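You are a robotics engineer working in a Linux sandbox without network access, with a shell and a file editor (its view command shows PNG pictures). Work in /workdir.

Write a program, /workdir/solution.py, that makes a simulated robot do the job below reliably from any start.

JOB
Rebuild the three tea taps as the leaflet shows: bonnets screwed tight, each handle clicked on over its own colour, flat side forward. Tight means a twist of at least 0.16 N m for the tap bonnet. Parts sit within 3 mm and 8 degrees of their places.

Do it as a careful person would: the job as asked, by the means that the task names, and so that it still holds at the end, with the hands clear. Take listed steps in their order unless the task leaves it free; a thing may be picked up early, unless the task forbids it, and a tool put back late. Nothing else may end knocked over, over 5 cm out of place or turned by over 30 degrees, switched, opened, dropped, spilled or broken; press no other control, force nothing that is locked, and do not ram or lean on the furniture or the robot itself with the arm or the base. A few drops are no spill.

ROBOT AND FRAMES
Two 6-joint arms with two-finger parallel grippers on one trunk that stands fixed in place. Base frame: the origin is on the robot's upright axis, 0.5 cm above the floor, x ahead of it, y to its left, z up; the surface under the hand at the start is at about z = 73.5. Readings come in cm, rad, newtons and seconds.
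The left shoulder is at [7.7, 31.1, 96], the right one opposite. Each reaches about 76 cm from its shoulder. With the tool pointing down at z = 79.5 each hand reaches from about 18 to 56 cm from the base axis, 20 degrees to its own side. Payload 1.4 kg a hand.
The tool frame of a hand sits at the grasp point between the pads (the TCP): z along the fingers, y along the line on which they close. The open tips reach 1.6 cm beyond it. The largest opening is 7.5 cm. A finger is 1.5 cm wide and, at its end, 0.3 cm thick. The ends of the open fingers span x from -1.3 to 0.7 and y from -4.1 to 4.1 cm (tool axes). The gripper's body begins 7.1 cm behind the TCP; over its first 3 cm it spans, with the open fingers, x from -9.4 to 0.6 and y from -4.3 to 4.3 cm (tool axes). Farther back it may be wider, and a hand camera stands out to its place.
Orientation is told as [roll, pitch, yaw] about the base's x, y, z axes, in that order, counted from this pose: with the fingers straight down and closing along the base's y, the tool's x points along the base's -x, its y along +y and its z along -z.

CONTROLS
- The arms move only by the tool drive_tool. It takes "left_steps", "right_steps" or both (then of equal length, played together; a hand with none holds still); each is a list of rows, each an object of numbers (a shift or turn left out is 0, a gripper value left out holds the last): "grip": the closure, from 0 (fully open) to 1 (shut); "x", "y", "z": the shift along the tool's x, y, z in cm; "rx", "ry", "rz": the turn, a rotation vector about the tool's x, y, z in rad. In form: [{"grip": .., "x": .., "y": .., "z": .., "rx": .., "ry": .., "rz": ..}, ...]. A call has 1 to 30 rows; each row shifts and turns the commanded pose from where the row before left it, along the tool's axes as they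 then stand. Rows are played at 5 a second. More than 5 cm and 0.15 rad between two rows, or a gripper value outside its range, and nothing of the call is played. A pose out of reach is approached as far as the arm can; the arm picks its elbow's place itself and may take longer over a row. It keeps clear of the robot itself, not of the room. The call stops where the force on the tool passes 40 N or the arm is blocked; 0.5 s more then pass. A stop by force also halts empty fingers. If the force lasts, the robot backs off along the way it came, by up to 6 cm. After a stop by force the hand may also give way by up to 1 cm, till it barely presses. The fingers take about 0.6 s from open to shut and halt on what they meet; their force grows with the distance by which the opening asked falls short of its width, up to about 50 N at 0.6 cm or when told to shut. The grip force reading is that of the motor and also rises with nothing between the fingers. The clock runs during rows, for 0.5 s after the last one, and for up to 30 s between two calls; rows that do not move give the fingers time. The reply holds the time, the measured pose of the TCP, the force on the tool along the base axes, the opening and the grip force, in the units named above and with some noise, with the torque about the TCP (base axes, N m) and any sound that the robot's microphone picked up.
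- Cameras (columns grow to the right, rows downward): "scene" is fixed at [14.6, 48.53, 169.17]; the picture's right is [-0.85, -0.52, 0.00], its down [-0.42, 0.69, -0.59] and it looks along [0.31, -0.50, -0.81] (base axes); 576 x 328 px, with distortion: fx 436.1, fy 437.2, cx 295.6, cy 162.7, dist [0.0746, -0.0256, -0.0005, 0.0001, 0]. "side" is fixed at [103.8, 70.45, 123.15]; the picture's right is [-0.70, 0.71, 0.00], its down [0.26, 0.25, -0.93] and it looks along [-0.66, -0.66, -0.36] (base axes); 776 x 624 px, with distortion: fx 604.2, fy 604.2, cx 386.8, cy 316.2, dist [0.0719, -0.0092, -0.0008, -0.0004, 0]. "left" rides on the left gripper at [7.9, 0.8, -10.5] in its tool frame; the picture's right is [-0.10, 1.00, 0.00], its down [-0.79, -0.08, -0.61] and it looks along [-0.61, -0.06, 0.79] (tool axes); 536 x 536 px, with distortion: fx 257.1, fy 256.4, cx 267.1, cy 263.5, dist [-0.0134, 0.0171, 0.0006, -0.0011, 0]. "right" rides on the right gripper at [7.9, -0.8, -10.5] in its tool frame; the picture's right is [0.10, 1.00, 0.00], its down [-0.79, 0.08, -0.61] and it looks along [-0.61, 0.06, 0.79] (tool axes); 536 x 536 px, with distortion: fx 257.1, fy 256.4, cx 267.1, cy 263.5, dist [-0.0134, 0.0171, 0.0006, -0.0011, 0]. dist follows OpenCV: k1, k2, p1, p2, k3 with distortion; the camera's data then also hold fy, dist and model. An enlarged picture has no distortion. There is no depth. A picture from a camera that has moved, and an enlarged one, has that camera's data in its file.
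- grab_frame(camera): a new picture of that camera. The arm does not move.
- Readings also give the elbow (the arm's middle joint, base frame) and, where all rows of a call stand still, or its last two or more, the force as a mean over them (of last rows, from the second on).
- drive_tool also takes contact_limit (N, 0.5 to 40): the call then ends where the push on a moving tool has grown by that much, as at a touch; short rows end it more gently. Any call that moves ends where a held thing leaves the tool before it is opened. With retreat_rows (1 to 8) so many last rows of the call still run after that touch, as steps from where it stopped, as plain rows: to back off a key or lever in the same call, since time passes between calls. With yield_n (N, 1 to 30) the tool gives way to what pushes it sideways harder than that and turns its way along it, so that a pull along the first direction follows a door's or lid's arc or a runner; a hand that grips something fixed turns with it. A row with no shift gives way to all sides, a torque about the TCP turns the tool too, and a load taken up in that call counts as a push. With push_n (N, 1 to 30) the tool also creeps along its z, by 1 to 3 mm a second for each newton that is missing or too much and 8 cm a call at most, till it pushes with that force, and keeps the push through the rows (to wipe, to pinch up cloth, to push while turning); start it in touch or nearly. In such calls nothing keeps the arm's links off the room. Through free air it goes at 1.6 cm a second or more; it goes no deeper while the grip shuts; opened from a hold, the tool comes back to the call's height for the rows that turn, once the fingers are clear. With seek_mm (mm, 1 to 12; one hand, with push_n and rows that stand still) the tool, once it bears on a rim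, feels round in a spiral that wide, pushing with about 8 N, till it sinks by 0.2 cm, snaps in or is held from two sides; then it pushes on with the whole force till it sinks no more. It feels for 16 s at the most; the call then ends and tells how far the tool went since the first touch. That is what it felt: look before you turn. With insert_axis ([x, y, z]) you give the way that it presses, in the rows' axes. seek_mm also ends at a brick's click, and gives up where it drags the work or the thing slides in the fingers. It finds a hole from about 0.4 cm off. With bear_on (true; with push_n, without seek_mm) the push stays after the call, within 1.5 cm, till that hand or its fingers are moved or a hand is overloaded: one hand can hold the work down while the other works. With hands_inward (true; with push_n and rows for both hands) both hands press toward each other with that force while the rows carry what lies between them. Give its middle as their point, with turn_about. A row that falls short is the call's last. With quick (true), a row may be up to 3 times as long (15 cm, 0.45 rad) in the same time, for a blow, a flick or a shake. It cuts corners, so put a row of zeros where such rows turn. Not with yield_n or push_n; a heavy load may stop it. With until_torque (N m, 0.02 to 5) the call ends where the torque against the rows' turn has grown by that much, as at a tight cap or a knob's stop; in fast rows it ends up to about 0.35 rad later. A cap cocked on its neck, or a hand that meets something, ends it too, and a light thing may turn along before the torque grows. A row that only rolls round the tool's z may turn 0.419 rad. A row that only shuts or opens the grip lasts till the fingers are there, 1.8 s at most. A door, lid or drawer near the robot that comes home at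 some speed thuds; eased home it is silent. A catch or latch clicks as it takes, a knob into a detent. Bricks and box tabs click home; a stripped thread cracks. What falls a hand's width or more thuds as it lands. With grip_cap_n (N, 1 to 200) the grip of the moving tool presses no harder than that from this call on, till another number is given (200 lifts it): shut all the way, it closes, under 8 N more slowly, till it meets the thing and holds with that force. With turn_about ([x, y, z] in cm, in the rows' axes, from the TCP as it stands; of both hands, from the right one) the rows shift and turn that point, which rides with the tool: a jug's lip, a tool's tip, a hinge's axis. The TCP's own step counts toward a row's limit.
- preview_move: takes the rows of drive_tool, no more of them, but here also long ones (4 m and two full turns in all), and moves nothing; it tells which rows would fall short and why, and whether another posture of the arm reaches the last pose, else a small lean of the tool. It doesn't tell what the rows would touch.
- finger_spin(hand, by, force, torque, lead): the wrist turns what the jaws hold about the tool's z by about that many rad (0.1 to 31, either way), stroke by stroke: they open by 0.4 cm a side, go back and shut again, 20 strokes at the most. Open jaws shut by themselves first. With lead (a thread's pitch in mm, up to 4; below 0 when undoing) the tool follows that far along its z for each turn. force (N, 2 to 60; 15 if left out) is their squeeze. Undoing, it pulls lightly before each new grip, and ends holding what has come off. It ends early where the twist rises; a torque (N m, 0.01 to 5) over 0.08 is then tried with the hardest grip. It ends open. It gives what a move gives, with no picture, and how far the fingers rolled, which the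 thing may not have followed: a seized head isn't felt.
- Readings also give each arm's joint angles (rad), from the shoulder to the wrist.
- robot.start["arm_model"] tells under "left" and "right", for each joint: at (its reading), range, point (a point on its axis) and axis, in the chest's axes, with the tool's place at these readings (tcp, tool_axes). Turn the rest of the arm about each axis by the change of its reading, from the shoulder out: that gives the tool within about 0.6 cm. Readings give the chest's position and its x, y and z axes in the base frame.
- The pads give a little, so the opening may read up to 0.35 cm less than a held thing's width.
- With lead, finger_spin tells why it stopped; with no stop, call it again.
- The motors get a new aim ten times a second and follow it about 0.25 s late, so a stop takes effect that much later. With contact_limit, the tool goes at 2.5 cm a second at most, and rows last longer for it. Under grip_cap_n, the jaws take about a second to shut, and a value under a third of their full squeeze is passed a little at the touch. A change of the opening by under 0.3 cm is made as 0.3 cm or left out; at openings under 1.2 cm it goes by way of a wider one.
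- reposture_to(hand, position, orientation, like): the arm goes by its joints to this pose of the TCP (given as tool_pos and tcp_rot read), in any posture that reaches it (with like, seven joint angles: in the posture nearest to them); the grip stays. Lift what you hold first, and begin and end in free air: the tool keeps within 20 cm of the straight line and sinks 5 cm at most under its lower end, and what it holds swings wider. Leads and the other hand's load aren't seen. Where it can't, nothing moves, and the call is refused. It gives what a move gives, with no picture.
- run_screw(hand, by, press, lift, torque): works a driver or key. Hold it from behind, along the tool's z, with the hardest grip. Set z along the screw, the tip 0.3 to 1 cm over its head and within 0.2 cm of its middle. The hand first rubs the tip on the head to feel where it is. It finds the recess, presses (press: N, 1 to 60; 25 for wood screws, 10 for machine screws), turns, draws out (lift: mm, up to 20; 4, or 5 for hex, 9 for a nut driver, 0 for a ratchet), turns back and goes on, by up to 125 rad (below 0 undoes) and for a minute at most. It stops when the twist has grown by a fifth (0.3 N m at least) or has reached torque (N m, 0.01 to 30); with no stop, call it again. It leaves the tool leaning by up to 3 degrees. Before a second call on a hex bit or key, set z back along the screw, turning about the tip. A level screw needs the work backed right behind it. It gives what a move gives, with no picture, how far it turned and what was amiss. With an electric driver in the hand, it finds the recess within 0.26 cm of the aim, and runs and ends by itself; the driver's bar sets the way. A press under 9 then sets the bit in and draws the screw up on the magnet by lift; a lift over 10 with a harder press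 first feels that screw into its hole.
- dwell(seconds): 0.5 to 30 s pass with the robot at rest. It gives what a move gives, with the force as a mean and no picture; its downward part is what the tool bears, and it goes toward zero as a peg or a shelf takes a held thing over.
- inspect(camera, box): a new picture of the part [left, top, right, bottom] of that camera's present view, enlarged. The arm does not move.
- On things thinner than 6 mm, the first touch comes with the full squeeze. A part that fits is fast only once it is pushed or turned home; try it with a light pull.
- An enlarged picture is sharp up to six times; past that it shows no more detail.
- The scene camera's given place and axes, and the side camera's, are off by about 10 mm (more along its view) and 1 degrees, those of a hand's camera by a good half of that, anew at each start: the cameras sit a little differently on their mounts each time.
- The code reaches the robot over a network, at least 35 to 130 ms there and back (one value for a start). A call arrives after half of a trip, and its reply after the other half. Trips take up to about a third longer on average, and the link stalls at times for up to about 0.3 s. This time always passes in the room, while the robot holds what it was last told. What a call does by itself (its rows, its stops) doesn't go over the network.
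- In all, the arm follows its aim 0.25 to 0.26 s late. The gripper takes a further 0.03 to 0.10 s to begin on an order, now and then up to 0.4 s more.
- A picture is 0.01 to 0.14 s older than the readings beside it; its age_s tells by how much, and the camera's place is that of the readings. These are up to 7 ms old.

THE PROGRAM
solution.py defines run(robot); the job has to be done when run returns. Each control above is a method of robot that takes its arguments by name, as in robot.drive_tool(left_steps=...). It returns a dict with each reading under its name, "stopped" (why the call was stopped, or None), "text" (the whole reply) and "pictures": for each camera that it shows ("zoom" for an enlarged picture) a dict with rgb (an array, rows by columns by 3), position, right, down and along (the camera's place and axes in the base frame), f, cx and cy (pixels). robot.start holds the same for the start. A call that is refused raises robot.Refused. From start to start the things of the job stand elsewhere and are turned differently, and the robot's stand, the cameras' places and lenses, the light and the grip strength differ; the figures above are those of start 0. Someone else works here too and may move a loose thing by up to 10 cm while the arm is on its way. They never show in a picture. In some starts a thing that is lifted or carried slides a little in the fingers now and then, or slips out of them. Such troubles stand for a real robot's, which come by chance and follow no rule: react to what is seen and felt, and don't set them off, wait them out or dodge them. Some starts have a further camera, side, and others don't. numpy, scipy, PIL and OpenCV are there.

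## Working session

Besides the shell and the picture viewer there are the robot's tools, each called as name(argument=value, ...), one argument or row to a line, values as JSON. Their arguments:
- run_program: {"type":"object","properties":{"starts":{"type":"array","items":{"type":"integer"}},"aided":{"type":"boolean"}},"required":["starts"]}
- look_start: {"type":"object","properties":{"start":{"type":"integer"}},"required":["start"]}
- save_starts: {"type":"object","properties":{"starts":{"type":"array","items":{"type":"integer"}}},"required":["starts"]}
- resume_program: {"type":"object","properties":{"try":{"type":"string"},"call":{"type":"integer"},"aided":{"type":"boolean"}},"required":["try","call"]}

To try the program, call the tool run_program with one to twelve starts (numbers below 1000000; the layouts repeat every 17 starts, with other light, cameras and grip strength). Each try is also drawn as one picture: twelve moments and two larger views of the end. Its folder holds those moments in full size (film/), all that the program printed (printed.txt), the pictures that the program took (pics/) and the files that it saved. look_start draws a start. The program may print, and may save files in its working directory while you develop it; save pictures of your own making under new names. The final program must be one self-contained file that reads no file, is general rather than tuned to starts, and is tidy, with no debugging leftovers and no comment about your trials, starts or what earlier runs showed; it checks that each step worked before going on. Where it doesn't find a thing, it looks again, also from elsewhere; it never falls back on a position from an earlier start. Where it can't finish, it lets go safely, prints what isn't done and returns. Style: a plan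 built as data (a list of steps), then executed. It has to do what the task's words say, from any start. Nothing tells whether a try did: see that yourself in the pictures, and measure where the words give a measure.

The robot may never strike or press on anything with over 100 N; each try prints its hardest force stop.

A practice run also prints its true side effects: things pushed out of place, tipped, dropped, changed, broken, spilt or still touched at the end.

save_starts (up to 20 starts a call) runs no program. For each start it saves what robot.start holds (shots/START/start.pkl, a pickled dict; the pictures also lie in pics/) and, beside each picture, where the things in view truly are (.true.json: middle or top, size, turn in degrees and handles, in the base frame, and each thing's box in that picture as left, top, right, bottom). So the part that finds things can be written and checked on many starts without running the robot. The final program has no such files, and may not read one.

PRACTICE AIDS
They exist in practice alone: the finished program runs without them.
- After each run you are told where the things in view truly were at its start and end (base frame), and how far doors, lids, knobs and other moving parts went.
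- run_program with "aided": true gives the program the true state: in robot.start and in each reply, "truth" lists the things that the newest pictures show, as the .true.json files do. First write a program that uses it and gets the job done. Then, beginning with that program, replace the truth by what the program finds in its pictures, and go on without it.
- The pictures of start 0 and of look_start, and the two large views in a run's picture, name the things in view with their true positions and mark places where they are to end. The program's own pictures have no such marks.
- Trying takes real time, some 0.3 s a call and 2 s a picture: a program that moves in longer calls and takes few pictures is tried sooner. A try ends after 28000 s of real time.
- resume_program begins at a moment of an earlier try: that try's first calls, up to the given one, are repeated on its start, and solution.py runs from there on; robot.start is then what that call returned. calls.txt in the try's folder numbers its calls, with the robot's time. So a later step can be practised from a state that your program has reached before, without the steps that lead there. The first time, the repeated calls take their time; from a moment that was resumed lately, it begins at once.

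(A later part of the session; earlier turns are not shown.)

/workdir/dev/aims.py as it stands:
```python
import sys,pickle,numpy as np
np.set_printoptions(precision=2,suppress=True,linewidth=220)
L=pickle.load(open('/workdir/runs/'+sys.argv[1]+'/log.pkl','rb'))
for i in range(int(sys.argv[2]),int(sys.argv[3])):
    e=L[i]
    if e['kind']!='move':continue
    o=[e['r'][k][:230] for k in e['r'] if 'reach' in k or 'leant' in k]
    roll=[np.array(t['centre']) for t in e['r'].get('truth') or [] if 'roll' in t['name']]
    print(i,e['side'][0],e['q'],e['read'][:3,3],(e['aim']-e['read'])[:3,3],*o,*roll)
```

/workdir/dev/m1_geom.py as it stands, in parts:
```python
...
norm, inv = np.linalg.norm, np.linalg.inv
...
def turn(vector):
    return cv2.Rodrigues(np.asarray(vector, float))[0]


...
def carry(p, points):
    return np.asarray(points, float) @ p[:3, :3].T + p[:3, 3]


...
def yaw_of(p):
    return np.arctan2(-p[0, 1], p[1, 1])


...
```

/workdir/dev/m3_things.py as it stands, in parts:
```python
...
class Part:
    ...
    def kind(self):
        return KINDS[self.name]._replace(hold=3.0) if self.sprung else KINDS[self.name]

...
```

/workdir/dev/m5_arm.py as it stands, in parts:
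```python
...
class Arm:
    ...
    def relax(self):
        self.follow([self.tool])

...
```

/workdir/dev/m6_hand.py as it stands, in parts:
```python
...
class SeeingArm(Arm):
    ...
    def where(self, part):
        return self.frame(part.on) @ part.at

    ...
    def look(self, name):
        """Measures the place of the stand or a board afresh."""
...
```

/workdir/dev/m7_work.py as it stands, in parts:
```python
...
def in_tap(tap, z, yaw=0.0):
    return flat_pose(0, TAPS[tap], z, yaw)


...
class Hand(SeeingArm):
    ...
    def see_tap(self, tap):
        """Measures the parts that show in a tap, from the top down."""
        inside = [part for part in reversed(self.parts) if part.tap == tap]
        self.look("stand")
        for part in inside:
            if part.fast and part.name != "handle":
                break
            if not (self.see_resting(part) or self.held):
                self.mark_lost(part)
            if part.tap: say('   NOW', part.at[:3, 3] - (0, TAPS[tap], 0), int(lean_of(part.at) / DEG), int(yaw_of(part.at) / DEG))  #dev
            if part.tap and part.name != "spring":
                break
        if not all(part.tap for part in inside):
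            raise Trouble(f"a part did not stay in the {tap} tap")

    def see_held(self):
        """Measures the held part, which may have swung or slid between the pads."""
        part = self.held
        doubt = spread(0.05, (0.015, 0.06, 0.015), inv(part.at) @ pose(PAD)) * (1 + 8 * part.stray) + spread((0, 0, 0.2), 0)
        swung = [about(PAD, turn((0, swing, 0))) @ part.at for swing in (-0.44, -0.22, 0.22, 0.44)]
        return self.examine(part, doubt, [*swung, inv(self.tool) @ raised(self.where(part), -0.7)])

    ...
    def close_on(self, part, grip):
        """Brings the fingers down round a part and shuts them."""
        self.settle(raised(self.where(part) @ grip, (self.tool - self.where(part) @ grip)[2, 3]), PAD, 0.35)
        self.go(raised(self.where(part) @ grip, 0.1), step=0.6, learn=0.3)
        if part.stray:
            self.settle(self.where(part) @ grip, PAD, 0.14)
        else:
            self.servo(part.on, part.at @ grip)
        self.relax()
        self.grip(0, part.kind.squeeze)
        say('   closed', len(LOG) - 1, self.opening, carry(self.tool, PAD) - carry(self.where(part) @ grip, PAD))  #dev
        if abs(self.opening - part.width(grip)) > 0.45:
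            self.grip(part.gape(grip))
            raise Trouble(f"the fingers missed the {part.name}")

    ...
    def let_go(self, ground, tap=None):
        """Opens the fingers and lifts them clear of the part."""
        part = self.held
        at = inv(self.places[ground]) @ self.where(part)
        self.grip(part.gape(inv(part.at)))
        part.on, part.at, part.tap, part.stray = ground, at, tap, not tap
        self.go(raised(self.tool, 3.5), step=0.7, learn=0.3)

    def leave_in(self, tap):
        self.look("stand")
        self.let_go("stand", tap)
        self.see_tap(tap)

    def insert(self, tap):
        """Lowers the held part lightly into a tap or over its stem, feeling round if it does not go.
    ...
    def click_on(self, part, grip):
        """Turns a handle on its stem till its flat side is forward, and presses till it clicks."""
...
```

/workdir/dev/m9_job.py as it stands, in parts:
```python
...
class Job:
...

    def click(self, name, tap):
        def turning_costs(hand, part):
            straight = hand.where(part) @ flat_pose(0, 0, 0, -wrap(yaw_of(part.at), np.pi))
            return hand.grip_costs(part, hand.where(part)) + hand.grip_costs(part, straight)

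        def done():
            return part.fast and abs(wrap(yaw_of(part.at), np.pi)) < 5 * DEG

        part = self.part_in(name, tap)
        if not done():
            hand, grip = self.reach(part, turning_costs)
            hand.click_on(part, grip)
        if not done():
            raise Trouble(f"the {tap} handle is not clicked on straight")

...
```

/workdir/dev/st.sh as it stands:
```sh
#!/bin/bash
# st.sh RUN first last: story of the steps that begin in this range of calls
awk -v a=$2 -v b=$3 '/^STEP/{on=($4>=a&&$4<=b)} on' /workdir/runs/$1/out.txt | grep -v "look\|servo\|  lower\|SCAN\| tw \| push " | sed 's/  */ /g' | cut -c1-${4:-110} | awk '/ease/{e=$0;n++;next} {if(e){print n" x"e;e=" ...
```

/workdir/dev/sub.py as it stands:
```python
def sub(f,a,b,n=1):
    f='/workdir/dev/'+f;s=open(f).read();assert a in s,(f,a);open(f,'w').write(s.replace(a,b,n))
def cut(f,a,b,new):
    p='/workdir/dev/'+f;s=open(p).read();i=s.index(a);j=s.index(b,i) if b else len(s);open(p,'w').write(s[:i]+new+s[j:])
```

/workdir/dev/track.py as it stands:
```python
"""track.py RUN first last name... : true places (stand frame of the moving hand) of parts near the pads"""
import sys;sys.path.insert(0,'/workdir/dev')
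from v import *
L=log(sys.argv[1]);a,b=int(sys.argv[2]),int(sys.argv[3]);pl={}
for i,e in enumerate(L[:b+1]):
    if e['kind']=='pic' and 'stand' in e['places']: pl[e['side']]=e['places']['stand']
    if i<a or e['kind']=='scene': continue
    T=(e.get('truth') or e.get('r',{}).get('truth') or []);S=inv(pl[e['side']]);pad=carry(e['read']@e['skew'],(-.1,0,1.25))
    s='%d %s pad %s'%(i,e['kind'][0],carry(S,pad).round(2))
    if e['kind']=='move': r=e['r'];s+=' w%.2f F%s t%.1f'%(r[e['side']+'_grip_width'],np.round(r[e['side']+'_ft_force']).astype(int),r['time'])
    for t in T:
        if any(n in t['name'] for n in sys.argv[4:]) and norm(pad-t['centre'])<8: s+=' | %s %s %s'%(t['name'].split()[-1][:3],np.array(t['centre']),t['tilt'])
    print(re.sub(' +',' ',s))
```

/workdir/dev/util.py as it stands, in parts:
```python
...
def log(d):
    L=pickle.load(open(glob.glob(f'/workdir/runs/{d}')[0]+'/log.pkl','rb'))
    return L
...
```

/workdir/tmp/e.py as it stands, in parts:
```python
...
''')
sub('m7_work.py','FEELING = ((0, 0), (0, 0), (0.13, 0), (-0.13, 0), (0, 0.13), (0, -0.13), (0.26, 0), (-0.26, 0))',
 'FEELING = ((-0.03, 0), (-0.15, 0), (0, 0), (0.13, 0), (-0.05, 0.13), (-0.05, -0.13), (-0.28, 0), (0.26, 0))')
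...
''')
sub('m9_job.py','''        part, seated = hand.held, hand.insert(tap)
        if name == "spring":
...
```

```bash
cd /workdir && python3 - <<'EOF'
import sys;sys.path.insert(0,'dev')
from sub import *
sub('m7_work.py','''            self.look("stand")
            self.see_held()
            at = inv(self.places["stand"]) @ self.where(part)
            askew''','''            self.look("stand")
            at = inv(self.places["stand"]) @ self.where(part)
            askew''')
sub('m7_work.py','''        self.relax()
        self.leave_in(part.tap)
''','''        self.relax()
        self.let_go("stand", part.tap)
        part.at = in_tap(part.tap, part.kind.seat, yaw_of(part.at))
        self.see_tap(part.tap)
''')
sub('m9_job.py','''            hand.click_on(part, grip)
''','''            (hand.pick if part.fast else hand.click_on)(part, grip)
''')
sub('m9_job.py','''    def click(self, name, tap):
''','''    def click(self, name, tap):
        """Clicks a handle on. One that has clicked on askew is pulled off, to be fitted afresh."""
''')
EOF
bash dev/st.sh 031_start316 370 880 170 | grep -v "x lower" | cut -c1-170 | head -90
```

```text
STEP 10 call 376 fit spring green attempt 0
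 EASIEST left 7 43 0 0.83
 examine 381 spring drain board 0.52 301 moved [-0.04 0.02 0.04] [-0.02 -0.33 -0.11] alt 0 TRUE [62.8, 21.9, 77.1] tilt 0 yaw -102.0 d [ 0.3 -0. -0. ]
 closed 400 1.48 [ 0.01 0.03 -0.01]
 examine 404 spring left 0.50 300 moved [-0.03 0. -0.06] [-0.14 0.81 -0.02] alt 0 TRUE [50.5, -13.1, 91.4] tilt 1 yaw -142.0 d [ 0.2 -0.2 0.2]
 examine 409 spring left 0.49 299 moved [-0.03 0.04 0.02] [-0.89 0.09 -0.07] alt 0 TRUE [50.5, -13.1, 89.1] tilt 1 yaw -142.0 d [ 0.1 -0.1 0.4]
 !! 412 466.60 None thud
 LOWERED -0.03 0 10.00
 examine 422 spring left 0.53 284 moved [-0.1 0.12 0.2 ] [3.74 3.31 0.16] alt 0 TRUE [50.4, -12.7, 86.1] tilt 5 yaw -141.0 d [ 0. -0.2 0.3]
4 x ease [-0.03 0.05 -0.04] 0.20
 examine 432 spring left 0.46 217 moved [ 0.02 -0.05 0.03] [-2.09 -1.26 -0.13] alt 0 TRUE [50.5, -13.1, 85.2] tilt 1 yaw -141.0 d [ 0. -0.3 0.3]
 SWAY 433 [-0.02 0.09 0.01] 0.80 TRUE [50.9, -3.6, 85.5] tilt 0 yaw -132.0 d [-0.3 -9.8 0.3]
 examine 439 spring stand 0.48 158 moved [ 0.07 -0.02 -0.34] [3.07 2.41 8.4 ] alt 0 TRUE [50.5, -13.1, 84.9] tilt 0 yaw -143.0 d [-0.1 -0.5 0.4]
 NOW [0.02 0.06 9. ] 1 -41
 examine 440 stem stand 0.20 85 moved [-0.09 -0.56 0.68] [ 8.68 -3.82 59.9 ] alt 7 TRUE [50.9, -3.6, 85.5] tilt 0 yaw -132.0 d [ -0.7 -10.5 1.1]
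TROUBLE 440 a part did not stay in the green tap
STEP 10 call 441 fit spring green attempt 1
 SEARCH stem [-0.1 -9.46 9.01]
 examine 450 stem stand 0.43 54 moved [-0.8 -0.85 -0.52] [-10.48 -30.1 59.79] alt 37 TRUE [50.9, -3.6, 85.5] tilt 0 yaw -132.0 d [ -1.1 -11. -0.6]
 examine 457 stem stand 0.65 108 moved [-0.06 -0.02 0.12] [-0.19 -0.02 0.02] alt 0 TRUE [42.4, -8.5, 75.6] tilt 99 yaw 15.0 d [ 0.2 -0.5 0. ]
 EASIEST right 3 73 -10 2.05
 EASIEST right 3 73 -10 2.05
 examine 462 stem stand 0.64 206 moved [ 0.01 0.01 -0.11] [0.26 0.04 0.08] alt 0 TRUE [42.4, -8.5, 75.6] tilt 99 yaw 15.0 d [ 0. -0.7 -0. ]
 closed 472 0.63 [-0.04 -0.05 0.48]
 examine 477 stem right 0.54 157 moved [ 0.02 -0. -0.03] [-0.01 -0.29 -0.02] alt 0 TRUE [50.2, -14.0, 89.9] tilt 3 yaw -59.0 d [ 0.3 -0. -0.6]
 examine 496 stem right 0.65 138 moved [-0.01 -0.02 0. ] [-0.65 0.41 -0.03] alt 0 TRUE [51.2, -12.9, 88.3] tilt 2 yaw -58.0 d [ 0.3 -0. -0.7]
TROUBLE 496 the stem has moved in the fingers
STEP 10 call 497 fit spring green attempt 2
 examine 504 stem right 0.58 154 moved [0.02 0.02 0.01] [-0.02 -0.03 0.02] alt 0 TRUE [49.8, -13.4, 88.0] tilt 3 yaw -69.0 d [ 0.4 -0. -0.6]
 examine 523 stem right 0.57 110 moved [-0.24 -0.17 0.06] [-6.94 9.61 -0.04] alt 3 TRUE [50.5, -13.2, 87.7] tilt 11 yaw -66.0 d [ 0.4 -0. -0.7]
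TROUBLE 523 the stem has moved in the fingers
STEP 10 call 524 fit spring green attempt 3
 examine 529 stem right 0.52 174 moved [-0.01 -0.01 0. ] [-0.17 0.24 -0. ] alt 0 TRUE [50.1, -13.6, 91.2] tilt 14 yaw -67.0 d [ 0.4 -0. -0.6]
 LAY 1.48 99 0
 examine 537 stem peg board 0.67 202 moved [ 0.07 -0.04 -0.1 ] [-0.06 -1.89 -0.36] alt 0 TRUE [31.2, -16.8, 75.6] tilt 99 yaw -88.0 d [-0.3 -0.3 0.3]
 EASIEST right 3 68 0 1.12
 examine 546 stem peg board 0.65 192 moved [ 0.67 0.22 -1.02] [-0.28 -3.95 -2.69] alt 3 TRUE [31.2, -16.8, 75.6] tilt 99 yaw -88.0 d [-0. -0. 0.3]
 closed 556 0.70 [-0.11 -0.13 0.38]
 examine 560 stem right 0.54 158 moved [-0.04 -0.05 -0.26] [-1.39 1.03 0.02] alt 0 TRUE [50.2, -13.6, 88.3] tilt 5 yaw -56.0 d [ 0.3 0. -0.5]
 examine 579 stem right 0.64 142 moved [-0.01 -0.02 -0. ] [-0.08 0.02 -0.01] alt 0 TRUE [51.4, -12.9, 88.3] tilt 3 yaw -54.0 d [ 0.2 -0. -0.7]
 LOWERED -0.03 0 11.68
 examine 585 stem right 0.63 146 moved [-0. -0. -0.] [ 0.05 -0.06 -0. ] alt 0 TRUE [51.5, -12.9, 88.3] tilt 3 yaw -54.0 d [ 0.3 -0. -0.7]
 examine 605 stem right 0.54 87 moved [0.16 0.16 0.06] [ 4.66 -3.01 0.14] alt 2 TRUE [50.8, -13.0, 87.6] tilt 2 yaw -54.0 d [ 0.4 0.1 -0.5]
 LOWERED -0.15 0 11.07
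 examine 611 stem right 0.40 138 moved [0.02 0.01 0.01] [-2.01 1.2 -0.07] alt 0 TRUE [51.0, -13.3, 87.6] tilt 4 yaw -54.0 d [ 0.4 0.1 -0.5]
 examine 631 stem right 0.41 131 moved [-0. -0.02 0.01] [-2.48 1.39 -0.07] alt 0 TRUE [51.0, -13.2, 87.6] tilt 4 yaw -54.0 d [ 0.3 0.2 -0.6]
 LOWERED 0 0 11.08
 examine 637 stem right 0.41 108 moved [-0. -0.03 0.01] [-2.26 1.47 -0.1 ] alt 0 TRUE [51.0, -13.1, 87.6] tilt 4 yaw -54.0 d [ 0.3 0.1 -0.6]
 examine 657 stem right 0.36 79 moved [ 0.06 0.09 -1.15] [ 2.67 -1.58 0.12] alt 5 TRUE [51.0, -12.9, 87.6] tilt 4 yaw -54.0 d [ 0.3 0.3 -1.7]
 LOWERED 0.13 0 11.05
 examine 663 stem right 0.46 85 moved [ 0.09 0.09 -1.42] [-0.06 -0.02 0.05] alt 5 TRUE [51.0, -12.9, 87.6] tilt 4 yaw -54.0 d [ 0.4 0.3 -2. ]
 examine 683 stem right 0.37 119 moved [-0.02 -0.03 0. ] [-2.48 1.56 -0.08] alt 0 TRUE [50.9, -12.9, 87.7] tilt 4 yaw -54.0 d [ 0.3 0.1 -0.6]
 LOWERED -0.05 0.13 11.12
 examine 689 stem right 0.37 117 moved [-0.01 -0.03 0. ] [-2.51 1.53 -0.08] alt 0 TRUE [50.9, -12.9, 87.7] tilt 4 yaw -54.0 d [ 0.3 0.1 -0.6]
 examine 709 stem right 0.34 86 moved [ 0.02 0.07 -1.1 ] [ 1.93 -0.03 0.08] alt 5 TRUE [51.0, -13.1, 87.6] tilt 4 yaw -54.0 d [ 0.3 0.2 -1.7]
 LOWERED -0.05 -0.13 11.07
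 examine 715 stem right 0.42 88 moved [ 0.03 0.07 -1.37] [-0.67 1.74 0.02] alt 5 TRUE [51.0, -13.1, 87.6] tilt 4 yaw -54.0 d [ 0.3 0.2 -1.9]
 examine 735 stem right 0.39 131 moved [-0.04 -0.06 -0. ] [-2.58 1.64 -0.09] alt 0 TRUE [50.9, -13.3, 87.7] tilt 4 yaw -54.0 d [ 0.2 0.1 -0.6]
 LOWERED -0.28 0 11.14
 examine 741 stem right 0.42 106 moved [ 0. -0.04 -1.51] [-5.42 4.06 -0.19] alt 5 TRUE [50.9, -13.3, 87.7] tilt 4 yaw -54.0 d [ 0.3 0.2 -2.1]
 examine 761 stem right 0.49 87 moved [ 0.07 0.06 -1.38] [-3.37 2.08 -0.05] alt 5 TRUE [51.0, -12.9, 87.5] tilt 4 yaw -54.0 d [ 0.4 0.2 -1.9]
 LOWERED 0.26 0 10.30
 examine 767 stem right 0.41 113 moved [ 0.13 0.14 -0.15] [ 3.14 -3.39 -0.05] alt 0 TRUE [49.9, -12.6, 88.0] tilt 1 yaw -53.0 d [ 0.6 0.4 -2. ]
 examine 771 spring stand 0.16 228 moved [-0.13 0.09 0.02] [-0.32 -1.24 8.32] alt 0 TRUE [50.1, -13.2, 84.9] tilt 50 yaw -80.0 d [ 0.8 0.4 -0.5]
 NOW [0.02 0.06 9. ] 1 -41
TROUBLE 771 the stem does not go into the green tap
STEP 10 call 772 fit spring green attempt 4
 examine 779 stem right 0.24 178 moved [-0.06 -0.06 -1.19] [ 2.02 -3.18 0.04] alt 5 TRUE [49.9, -12.9, 90.2] tilt 2 yaw -54.0 d [ 0.4 0.2 -3. ]
 examine 788 stem right 0.32 151 moved [-0.22 -0.22 -0.76] [-3.78 4.46 -0.04] alt 5 TRUE [50.4, -13.3, 88.3] tilt 1 yaw -54.0 d [ 0.2 0.1 -2.6]
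 LOWERED -0.03 0 9.81
 examine 798 stem right 0.45 72 moved [-0.03 -0.06 -0.53] [-0.69 0.3 -0.05] alt 5 TRUE [50.8, -13.3, 87.8] tilt 1 yaw -54.0 d [ 0.4 0.2 -2.5]
 examine 808 stem right 0.34 153 moved [-0.13 -0.19 -0.87] [-3.06 1.86 0.02] alt 5 TRUE [50.3, -13.3, 88.5] tilt 0 yaw -54.0 d [ 0.3 0.1 -2.7]
 LOWERED -0.15 0 9.66
 examine 825 stem right 0.48 74 moved [-0.16 -0.2 -0.47] [-2.94 3.17 -0.17] alt 0 TRUE [50.9, -13.5, 87.6] tilt 1 yaw -55.0 d [ 0.2 0. -2.4]
 examine 831 spring stand 0.14 134 moved [-0.01 0.05 -0.04] [-1.51 0.15 -5.25] alt 0 TRUE [50.0, -13.3, 84.9] tilt 48 yaw -74.0 d [ 1. 0.3 -0.6]
 examine 832 stem stand 0.29 131 moved [-0.86 -0.18 0.53] [ 24.42 8.18 -48.75] alt 18 TRUE [50.9, -3.6, 85.5] tilt 0 yaw -132.0 d [ -0.5 -10.1 0.3]
TROUBLE 832 a part did not stay in the green tap
STEP 10 call 833 fit spring green attempt 5
 SEARCH stem [ 0.32 -10.01 9.33]
 examine 841 stem stand 0.48 84 moved [-1.31 -0.21 0.34] [ 19.97 -33.54 -48.01] alt 37 TRUE [50.9, -3.6, 85.5] tilt 0 yaw -132.0 d [-1.7 -9.9 0.2]
 examine 851 stem peg board 0.63 86 moved [ 0.03 0.01 -0.04] [ 0.03 -0.07 0.11] alt 0 TRUE [49.1, -24.2, 75.6] tilt 99 yaw -96.0 d [-0.3 0.2 -0.5]
 EASIEST left 3 -177 -180 inf
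 EASIEST right 3 108 0 3.95
 examine 857 stem peg board 0.63 230 moved [-0.04 -0.05 0.32] [-1.72 5.09 -0.88] alt 0 TRUE [49.1, -24.2, 75.6] tilt 99 yaw -96.0 d [-0.1 -0.1 -0.2]
 closed 862 0.67 [0.2 0. 0.1]
 examine 864 stem right 0.64 214 moved [ 0.07 0. -0.06] [ 0.16 -0.07 0.82] alt 0 TRUE [49.0, -24.3, 78.5] tilt 99 yaw -96.0 d [ 0. -0. -0.2]
 LAY 1.42 99 0
 examine 877 stem peg board 0.18 224 moved [ 0.02 -1.36 0.14] [0.24 1.97 1.4 ] alt 5 TRUE [32.1, -16.7, 75.6] tilt 99 yaw 108.0 d [-0.2 -0.7 0. ]
TROUBLE 877 the stem did not stay where it was laid
```

```bash
cd /workdir && python3 dev/track.py 031_start316 404 424 stem spring | cut -c1-260 | head -30; python3 dev/aims.py 031_start316 402 422; awk '/examine 404/,/examine 422/' runs/031_start316/out.txt | sed 's/  */ /g' | cut -c1-130; OMP_NUM_THREADS=1 python3 dev/v.py 031_start316 408 409 422 -c 3 -h 450
```

```text
404 p pad [ 0.09 -9.51 17.01] | ste [ 50.4 -13.1 85.5] 0 | spr [ 50.5 -13.1 91.4] 1
405 m pad [-0.04 -9.39 14.73] w1.48 F[ 4 -3 1] t461.3 | ste [ 50.4 -13.1 85.5] 0 | spr [ 50.4 -12.9 88.9] 1
406 m pad [-0.07 -9.37 14.82] w1.48 F[ 2 -2 -1] t462.2 | ste [ 50.4 -13.1 85.5] 0 | spr [ 50.4 -12.9 89.1] 1
407 m pad [ 0.04 -9.47 14.87] w1.48 F[0 0 1] t463.0 | ste [ 50.4 -13.1 85.5] 0 | spr [ 50.5 -13.1 89.1] 1
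408 p pad [ 0.04 -9.47 14.87] | ste [ 50.4 -13.1 85.5] 0 | spr [ 50.5 -13.1 89.1] 1
409 p pad [ 0.02 -9.44 14.8 ] | ste [ 50.4 -13.1 85.5] 0 | spr [ 50.5 -13.1 89.1] 1
410 m pad [ 0.09 -9.34 14.58] w1.48 F[-1 0 0] t464.9 | ste [ 50.4 -13.1 85.5] 0 | spr [ 50.6 -12.9 89. ] 1
411 m pad [ 0.19 -9.5 14.45] w1.48 F[-1 0 0] t465.8 | ste [ 50.4 -13.1 85.5] 0 | spr [ 50.7 -13. 88.9] 1
412 m pad [ 0.32 -9.56 14.54] w1.48 F[0 0 0] t466.6 | spr [ 50.8 -13.1 89.1] 4
413 m pad [ 0.19 -9.45 14.19] w1.48 F[0 0 0] t467.4 | spr [ 50.7 -12.9 88.8] 5
414 m pad [ 0.09 -9.37 13.86] w1.48 F[ 0 -1 0] t468.4 | spr [ 50.6 -12.9 88.4] 5
415 m pad [ 0.03 -9.35 13.34] w1.48 F[1 0 0] t469.5 | spr [ 50.5 -12.8 87.9] 5
416 m pad [ 0.03 -9.38 13.04] w1.48 F[ 1 -1 2] t470.4 | spr [ 50.5 -12.8 87.6] 5
417 m pad [ 0.02 -9.37 12.68] w1.48 F[0 0 0] t471.2 | spr [ 50.5 -12.8 87.3] 5
418 m pad [ 0.07 -9.43 12.55] w1.48 F[0 1 1] t472.0 | spr [ 50.6 -12.9 87.1] 5
419 m pad [ 0.1 -9.47 12.5 ] w1.48 F[0 0 0] t472.9 | spr [ 50.6 -12.9 87.1] 5
420 m pad [ 0.03 -9.4 11.93] w1.48 F[1 0 0] t473.7 | spr [ 50.5 -12.9 86.5] 5
421 m pad [-0.08 -9.3 11.52] w1.48 F[-3 2 0] t474.6 | spr [ 50.4 -12.7 86.1] 5
422 p pad [-0.08 -9.3 11.52] | spr [ 50.4 -12.7 86.1] 5
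423 p pad [-0.08 -9.3 11.52] | spr [ 50.4 -12.7 86.1] 5
424 m pad [ 0.09 -9.65 10.57] w1.48 F[ 3 -2 0] t476.5 | spr [ 50.6 -13.1 85. ] 1
402 l [ 0.74  0.92  0.82  0.65  1.44 -0.11] [ 50.15 -12.56  93.02] [-0.18 -0.05 -0.38]
405 l [ 0.74  0.9   0.96  0.53  1.44 -0.11] [ 50.02 -12.43  90.73] [ 0.07 -0.03  1.03]
406 l [ 0.74  0.89  0.97  0.52  1.44 -0.11] [ 49.98 -12.41  90.81] [ 0.1  -0.08  1.  ]
407 l [ 0.74  0.89  0.97  0.51  1.44 -0.11] [ 50.09 -12.51  90.86] [ 0.12 -0.09  0.4 ]
410 l [ 0.74  0.9   0.96  0.53  1.46 -0.11] [ 50.16 -12.43  90.65] [-0.22 -0.19 -0.58]
411 l [ 0.74  0.91  0.95  0.52  1.45 -0.11] [ 50.26 -12.59  90.52] [-0.34 -0.1  -0.91]
412 l [ 0.74  0.91  0.96  0.51  1.46 -0.11] [ 50.37 -12.65  90.6 ] [-0.32 -0.03  0.23]
413 l [ 0.74  0.91  0.96  0.51  1.46 -0.11] [ 50.25 -12.54  90.26] [-0.46  0.01 -0.89]
414 l [ 0.74  0.91  0.98  0.5   1.46 -0.11] [ 50.16 -12.46  89.93] [-0.21 -0.22 -0.19]
415 l [ 0.74  0.91  0.99  0.49  1.46 -0.11] [ 50.11 -12.44  89.42] [-0.2  -0.19 -0.59]
416 l [ 0.74  0.91  1.    0.47  1.46 -0.11] [ 50.1  -12.47  89.11] [-0.19 -0.13 -0.74]
417 l [ 0.74  0.91  1.01  0.46  1.46 -0.11] [ 50.09 -12.46  88.76] [-0.13 -0.16 -0.68]
418 l [ 0.74  0.91  1.02  0.45  1.46 -0.11] [ 50.13 -12.51  88.62] [-0.19 -0.09 -0.91]
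419 l [ 0.74  0.91  1.02  0.44  1.46 -0.11] [ 50.16 -12.55  88.57] [-0.11 -0.11 -0.82]
420 l [ 0.74  0.92  1.04  0.42  1.46 -0.11] [ 50.1  -12.49  88.  ] [-0.13 -0.09 -0.68]
421 l [ 0.74  0.92  1.03  0.44  1.46 -0.11] [ 50.  -12.4  87.6] [-0.03 -0.19 -0.28]
 examine 404 spring left 0.50 300 moved [-0.03 0. -0.06] [-0.14 0.81 -0.02] alt 0 TRUE [50.5, -13.1, 91.4] tilt 1 yaw -142.0 d [ 0
 look 408 stand 0.61 312 shift [ 0.02 -0.03 0.08] [-0.04 -0.01 0.32]
 servo miss [-0.02 -0.05 0.2 ]
 examine 409 spring left 0.49 299 moved [-0.03 0.04 0.02] [-0.89 0.09 -0.07] alt 0 TRUE [50.5, -13.1, 89.1] tilt 1 yaw -142.0 d [ 
 lower 410 0 [0.07 0.18 2.85] [-0.7 0.2 0.5] 1.48 0
 lower 411 0 [0.16 0.02 2.72] [-1.1 0.2 0.1] 1.48 0
 !! 412 466.60 None thud
 lower 412 0 [ 0.28 -0.04 2.81] [-0.1 -0.5 0.3] 1.48 0
 lower 413 0 [0.16 0.07 2.46] [ 0. -0.4 0.5] 1.48 0.20
 lower 414 0 [0.06 0.16 2.13] [-0.1 -1. -0.4] 1.48 0
 lower 415 0 [0. 0.18 1.62] [ 1.3 -0.4 0.3] 1.48 0
 lower 416 0 [0. 0.14 1.31] [ 0.7 -0.7 1.6] 1.48 0
 lower 417 0 [-0.01 0.16 0.96] [-0.1 0.4 0.5] 1.48 0
 lower 418 0 [0.04 0.1 0.82] [0.3 0.6 1. ] 1.48 0
 lower 419 0 [0.07 0.06 0.78] [0. 0.2 0.1] 1.48 0
 lower 420 0 [0. 0.13 0.2 ] [ 1.4 -0.3 0.3] 1.48 0.20
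 lower 421 0 [-0.11 0.23 -0.21] [-2.6 2. -0.1] 1.48 0
 LOWERED -0.03 0 10.00
 examine 422 spring left 0.53 284 moved [-0.1 0.12 0.2 ] [3.74 3.31 0.16] alt 0 TRUE [50.4, -12.7, 86.1] tilt 5 yaw -141.0 d [ 0. 
```

View /workdir/tmp/a.png

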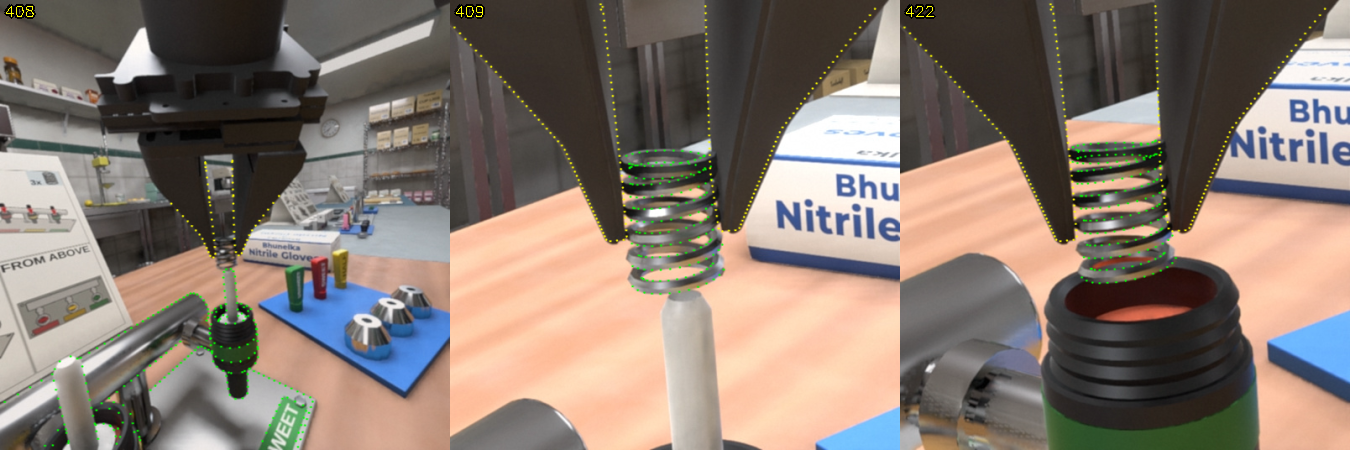

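```bash
cd /workdir && cat > dev/entry.py <<'EOF'
"""entry.py GLOB..: lateral errors (radial, tangential) when a spring passes the stem's tip"""
import sys;sys.path.insert(0,'/workdir/dev')
from v import *
import re
R=[];RL=[]
for d in sorted(sum([glob.glob('/workdir/runs/'+g) for g in sys.argv[1:]],[])):
    L=log(d.split('/')[-1]);T=open(d+'/out.txt').read().split('\n');name=None;seq=[]
    for l in T:
        m=re.match(r' +examine (\d+) (\w+) (left|right)',l)
        if m: name,pic,seq=m[2],int(m[1]),[]
        m=re.match(r' +(?:lower|dip) (\d+) \d+ \[(.*?)\]',l)
        if m: seq.append((int(m[1]),np.array(m[2].split(),float)))
        if 'LOWERED' in l and name=='spring' and len(seq)>1:
            e=L[pic];i=seq[0][0];P=lambda k:carry(L[k]['read']@L[i]['skew'],(-.1,0,1.25))
            pad=P(i-1);rad=pad-(6,30*(1 if e['side']=='left' else -1),0);Ry=turn(np.array([0,0,1.])*np.arctan2(rad[1],rad[0]))
            def tr(k,n):
                X=[t for t in (L[k].get('truth') or L[k].get('r',{}).get('truth') or []) if n in t['name'] and norm((pad-t['centre'])*(1,1,.3))<3.5]
                return np.array(X[0]['centre']) if X else np.full(3,np.nan)
            b0=seq[0][1]-(P(i)-P(i-1))
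            R.append(dict(run=d[-12:],i=i,b=[b0@Ry]+[s@Ry for _,s in seq[:3]],t=[(tr(k,'spring')-tr(i-1,'stem'))@Ry for k in (i-1,i,i+1)],play=(tr(i-1,'stem')-tr(i-1,'plug'))@Ry,ok=float(l.split()[-1])<11,dq=[(L[k]['q']-[m for m in L[:k] if m['kind']=='move'][-1]['q'])*1e3 for k in (i,i+1)]))
            seq=[]
np.set_printoptions(precision=2,suppress=True,linewidth=200)
print(len(R),'stuck',sum(not r['ok'] for r in R))
G=[r for r in R]
for k in range(3): B=np.array([r['b'][k] for r in G]);X=np.array([r['t'][k] for r in G]);print(k,'believed',B.mean(0),B.std(0),'true',np.nanmean(X,0),np.nanstd(X,0),'diff',np.nanmean(X-B,0),np.nanstd(X-B,0))
print('play',np.nanmean([r['play'] for r in R],0),np.nanstd([r['play'] for r in R],0))
for k in range(2):print('dq',np.mean([r['dq'][k] for r in R],0),np.std([r['dq'][k] for r in R],0))
for r in R:
    if not r['ok']: print(r['run'],r['i'],'b',*r['b'][:2],'t',*r['t'][:2],'play',r['play'][:2])
EOF
OMP_NUM_THREADS=1 python3 dev/entry.py '029_*' '030_*' '031_*'
```

```text
184 stuck 14
0 believed [-0.01  0.01  3.2 ] [0.06 0.05 0.09] true [0.03 0.   3.74] [0.11 0.07 0.11] diff [ 0.04 -0.01  0.54] [0.1  0.06 0.06]
1 believed [0.05 0.01 2.99] [0.1  0.06 0.17] true [0.09 0.01 3.55] [0.14 0.08 0.18] diff [0.04 0.   0.56] [0.1  0.06 0.07]
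2 believed [0.05 0.01 2.74] [0.1  0.05 0.23] true [0.09 0.   3.31] [0.15 0.08 0.23] diff [ 0.04 -0.    0.57] [0.1  0.06 0.08]
play [0.   0.   2.65] [0.06 0.05 0.05]
dq [ -0.05   0.74   8.12 -11.6   -0.1    0.42] [ 1.39  5.26 11.94 11.76  5.09  3.31]
dq [-0.    1.57  7.18 -8.49 -0.13 -0.08] [0.33 3.08 7.15 7.21 1.58 1.25]
029_start205 620 b [-0.06 -0.01  2.98] [ 0.23 -0.01  3.01] t [0.  0.  3.4] [ 0.36 -0.01  3.4 ] play [-0.08 -0.05]
029_start205 640 b [-0.09  0.04  3.1 ] [0.18 0.04 3.21] t [0.08 0.05 3.6 ] [ 0.36 -0.01  3.8 ] play [-0.14  0.03]
029_start205 663 b [0.04 0.2  3.24] [0.   0.13 3.05] t [0.25 0.16 3.9 ] [0.25 0.16 3.7 ] play [-0.14  0.03]
029_start206 1107 b [-0.01  0.01  3.18] [0.05 0.02 2.89] t [0.05 0.09 3.7 ] [0.13 0.04 3.4 ] play [0. 0.]
029_start206 1460 b [-0.08  0.04  3.02] [0.3  0.03 2.88] t [ 0.22 -0.    3.4 ] [0.58 0.04 3.4 ] play [0. 0.]
029_start206 1473 b [-0.01 -0.01  3.27] [0.08 0.02 3.16] t [ 0.22 -0.    3.6 ] [0.36 0.04 3.6 ] play [0. 0.]
029_start211 653 b [-0.04 -0.02  3.11] [ 0.07 -0.09  2.82] t [ 0.19 -0.12  3.6 ] [ 0.19 -0.12  3.4 ] play [-0.05  0.09]
029_start211 1027 b [-0.03 -0.01  3.19] [ 0.21 -0.1   2.92] t [ 0.06 -0.08  3.7 ] [ 0.27 -0.17  3.3 ] play [0.08 0.06]
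030_start311 526 b [0.05 0.08 3.22] [0.1  0.07 3.01] t [0.18 0.09 3.7 ] [0.18 0.09 3.5 ] play [0. 0.]
031_start314 623 b [0.26 0.06 3.5 ] [0.32 0.06 3.53] t [ 0.42 -0.06  3.9 ] [0.5 0.  3.9] play [0. 0.]
031_start314 657 b [ 0.16 -0.01  3.38] [ 0.17 -0.01  3.35] t [0.22 0.04 3.9 ] [0.22 0.04 3.9 ] play [0. 0.]
031_start314 687 b [0.07 0.09 3.27] [0.21 0.09 3.14] t [ 0.06 -0.08  3.7 ] [ 0.2 -0.1  3.7] play [0. 0.]
031_start314 741 b [ 0.01 -0.03  3.29] [ 0.3  -0.03  3.4 ] t [ 0.34 -0.12  3.8 ] [ 0.62 -0.16  3.8 ] play [0. 0.]
031_start316 1442 b [-0.08 -0.    3.19] [-0.01 -0.    2.99] t [0.  0.  3.7] [0.09 0.05 3.6 ] play [0. 0.]
```

```bash
cd /workdir && bash dev/st.sh 031_start314 560 1000 150 | grep -v "x lower" | cut -c1-150 | head -70; python3 dev/aims.py 031_start314 603 624; python3 dev/feel.py '03[01]_*'
```

```text
STEP 11 call 755 fit spring yellow attempt 1
 examine 762 spring left 0.53 274 moved [ 0.01 -0.02 -0.01] [-0.13 0.28 -0.05] alt 0 TRUE [50.7, -2.7, 96.3] tilt 6 yaw -137.0 d [ 0.4 -1.3 1. ]
 examine 781 spring left 0.54 273 moved [ 0.02 -0.02 -0.01] [0.1 0.05 0.04] alt 0 TRUE [49.6, -3.0, 102.7] tilt 13 yaw -149.0 d [ 0.2 -1.1 1.1]
 LOWERED -0.03 0 34.98
 examine 787 spring left 0.56 273 moved [-0. 0. 0.] [0.32 0.04 0.01] alt 0 TRUE [47.1, -1.3, 110.8] tilt 21 yaw -161.0 d [ 0.1 -1. 1.1]
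 examine 814 spring left 0.58 273 moved [0. 0.02 0.01] [-0.19 0.15 -0.1 ] alt 0 TRUE [41.2, 6.9, 118.8] tilt 30 yaw -179.0 d [-0.1 -0.6 0.7]
 LOWERED -0.15 0 36.06
 examine 823 spring left 0.42 263 moved [ 0.01 -0.04 -0.06] [ 0.41 0.78 -0.01] alt 0 TRUE [40.2, 2.9, 111.7] tilt 26 yaw 177.0 d [-0. -1. 0.8]
 examine 854 spring left 0.52 269 moved [ 0.11 -0.04 -0.67] [-2.61 -2.03 -0.36] alt 0 TRUE [31.7, -2.0, 108.3] tilt 20 yaw -175.0 d [-0.2 -1.2 0.7]
 LOWERED 0 0 36.13
 examine 865 spring left 0.49 265 moved [-0.03 0.09 0.05] [-0.65 -0.3 -0.17] alt 0 TRUE [29.3, -9.4, 111.9] tilt 19 yaw -176.0 d [-0.3 -1.1 0.8]
 examine 902 spring left 0.55 274 moved [ 0. 0.07 -0.16] [1.27 0.38 0.02] alt 0 TRUE [24.5, -7.1, 121.4] tilt 28 yaw -177.0 d [-0.4 -0.9 1.1]
 LOWERED 0.13 0 49.40
 examine 913 spring left 0.53 284 moved [ 0.04 0.02 -0.27] [2.98 0.73 0.47] alt 0 TRUE [22.7, -4.6, 124.9] tilt 32 yaw -176.0 d [-0.3 -0.8 1.1]
 examine 954 spring left 0.47 290 moved [ 0.07 -0.04 -0.37] [6.21 0.83 0.98] alt 0 TRUE [15.1, -7.1, 132.0] tilt 42 yaw 176.0 d [-0.6 -0.7 1.3]
 LOWERED -0.05 0.13 46.03
 examine 966 spring left 0.51 290 moved [-0.02 0.07 -0. ] [ 0.46 0.04 -0.04] alt 0 TRUE [27.5, -10.6, 121.6] tilt 34 yaw -174.0 d [-0.5 -0.9 1.4]
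 !! 988 1358.80 stopped in row 10 (left hand): the held thing left the tool; the commanded pose is now the measured one thud
 !! 989 1360.40 None thud, thud
TROUBLE 989 the spring slipped out of the fingers
STEP 11 call 990 fit spring yellow attempt 2
 SEARCH spring [-39.65 -13.26 63.87]
 REGAIN 996 [-0. -0.08 0.02 0.24 0.14 -0.08]
 examine 1002 spring stand 0.08 105 moved [-0.03 -0.05 -0.54] [ 0.67 -0.6 -0.18] alt 0 TRUE [49.6, -10.7, 84.8] tilt 0 yaw -155.0 d [-0.6 9.3 -0.4]
 EASIEST left 6 33 60 0.64
 examine 1148 spring drain board 0.48 297 moved [-0.06 -0.06 0.06] [-0.04 0.23 -0.36] alt 0 TRUE [52.6, 32.6, 76.7] tilt 0 yaw -107.0 d [ 0.2 -0. 0.4]
 closed 1161 1.47 [-0. -0.07 -0.1 ]
 examine 1165 spring left 0.49 284 moved [-0.01 0.02 -0.02] [ 0.07 -0.41 0.1 ] alt 0 TRUE [49.0, -1.4, 91.4] tilt 3 yaw 163.0 d [-0.1 -0.9 0.7]
 examine 1168 spring left 0.48 283 moved [-0.03 0.03 0.02] [-0.21 0.09 0.05] alt 0 TRUE [48.8, -1.2, 89.0] tilt 0 yaw 164.0 d [-0.1 -0.9 0.7]
 LOWERED -0.03 0 10.11
 examine 1187 spring left 0.40 257 moved [-0. -0. 0.01] [-0.39 -0.52 0.04] alt 0 TRUE [49.0, -1.2, 85.6] tilt 0 yaw 165.0 d [-0.2 -1. 0.7]
2 x ease [ 0.05 -0.02 0.11] 0.30
 examine 1193 spring left 0.44 117 moved [-0. -0.01 -0.01] [-0.38 0.06 0.01] alt 0 TRUE [49.0, -1.3, 85.0] tilt 0 yaw 164.0 d [-0.1 -1. 0.6]
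 SWAY 1194 [-0.01 0.01 -0.01] 0.33 TRUE [48.9, -1.3, 85.2] tilt 0 yaw -154.0 d [-0.1 -1. 0.6]
 examine 1199 spring stand 0.49 107 moved [ 0. -0.02 -0.12] [ 1.99 1.59 -4.71] alt 0 TRUE [49.0, -1.3, 84.8] tilt 0 yaw 164.0 d [-0.1 -1. 0.8]
 NOW [ 0.01 -0.01 9.36] 2 -114
 examine 1200 stem stand 0.81 86 moved [0.01 0.02 0.01] [-0.41 -0.1 -0. ] alt 0 TRUE [48.9, -1.3, 85.2] tilt 0 yaw -154.0 d [-0.1 -0.9 0.8]
 NOW [-0.06 0.09 9.1 ] 0 -69
603 l [ 0.64  0.83  0.95  0.91  1.5  -0.19] [48.64 -2.1  91.24] [-0.27  0.23 -0.06]
605 l [ 0.64  0.83  0.95  0.91  1.5  -0.19] [48.59 -2.06 91.2 ] [-0.33  0.1  -0.22]
606 l [ 0.64  0.83  0.95  0.91  1.5  -0.19] [48.61 -2.07 91.22] [-0.38  0.11 -0.51]
607 l [ 0.64  0.83  0.95  0.91  1.5  -0.19] [48.62 -2.08 91.19] [-0.3   0.05 -0.22]
608 l [ 0.64  0.83  0.95  0.91  1.5  -0.19] [48.6  -2.06 91.18] [-0.3   0.05 -0.01]
609 l [ 0.64  0.83  0.95  0.91  1.5  -0.19] [48.6  -2.06 91.15] [-0.38  0.12 -0.34]
611 l [ 0.64  0.83  0.95  0.91  1.5  -0.19] [48.6  -2.06 91.17] [-0.28  0.11 -0.24]
612 l [ 0.64  0.83  0.95  0.91  1.5  -0.19] [48.6  -2.05 91.13] [-0.23  0.07 -0.2 ]
613 l [ 0.64  0.83  0.95  0.91  1.5  -0.19] [48.69 -2.13 91.24] [-0.18  0.03  0.41]
614 l [ 0.64  0.83  0.95  0.91  1.5  -0.19] [48.69 -2.12 91.25] [-0.25  0.08  0.35]
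615 l [ 0.64  0.83  0.95  0.9   1.5  -0.19] [48.69 -2.12 91.17] [-0.36  0.17  0.07]
618 l [ 0.64  0.83  0.95  0.9   1.51 -0.19] [48.65 -2.01 90.97] [-0.51  0.12 -0.7 ]
619 l [ 0.64  0.83  0.95  0.91  1.51 -0.19] [48.64 -2.   90.9 ] [-0.5   0.02 -0.32]
620 l [ 0.64  0.83  0.94  0.91  1.51 -0.19] [48.68 -2.03 91.04] [-0.26 -0.19  0.69]
621 l [ 0.64  0.83  0.94  0.91  1.51 -0.19] [48.73 -2.05 91.1 ] [-0.29 -0.19  0.54]
622 l [ 0.64  0.83  0.94  0.91  1.51 -0.19] [48.73 -2.05 91.11] [-0.32 -0.24  0.52]
623 l [ 0.64  0.83  0.95  0.91  1.51 -0.19] [48.77 -2.08 91.14] [-0.4  -0.2   0.51]
plug {('-0.03', '0'): '72/72', ('-0.15', '0'): '1/2', ('0', '0'): '1/1', ('0.13', '0'): '0/1', ('-0.05', '0.13'): '1/1'} [10.51, 10.54]
stem {('-0.03', '0'): '70/71', ('-0.15', '0'): '3/3', ('0', '0'): '2/2', ('0.13', '0'): '0/1', ('-0.05', '0.13'): '1/1', ('-0.05', '-0.13'): '1/1', ('-0.28', '0'): '1/1'} [9.31, 9.56]
spring {('-0.03', '0'): '70/75', ('-0.15', '0'): '4/7', ('0', '0'): '0/3', ('0.13', '0'): '0/3', ('-0.05', '0.13'): '0/3', ('-0.05', '-0.13'): '0/2', ('-0.28', '0'): '0/2', ('0.26', '0'): '1/2'} [11.05, 11.07, 11.07, 11.08, 11.12, 11.14, 11.68, 12.95, 12.96, 13.03, 13.08, 13.12, 13.17, 13.73, 13.74, 13.78, 13.88, 34.98, 36.06, 36.13, 46.03, 49.4]
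bonnet {('-0.03', '0'): '67/70', ('-0.15', '0'): '1/3', ('0', '0'): '0/2', ('0.13', '0'): '0/2', ('-0.05', '0.13'): '0/2', ('-0.05', '-0.13'): '0/2', ('-0.28', '0'): '0/2', ('0.26', '0'): '0/2'} [12.73, 12.74, 12.77, 12.79, 12.81, 12.84, 12.85, 12.87, 12.87, 12.88, 12.89, 12.9, 12.91, 12.95, 12.97, 13.0, 13.03]
handle {('-0.03', '0'): '65/68', ('-0.15', '0'): '2/3', ('0', '0'): '1/1'} [12.62, 12.84, 12.96, 13.03]
```

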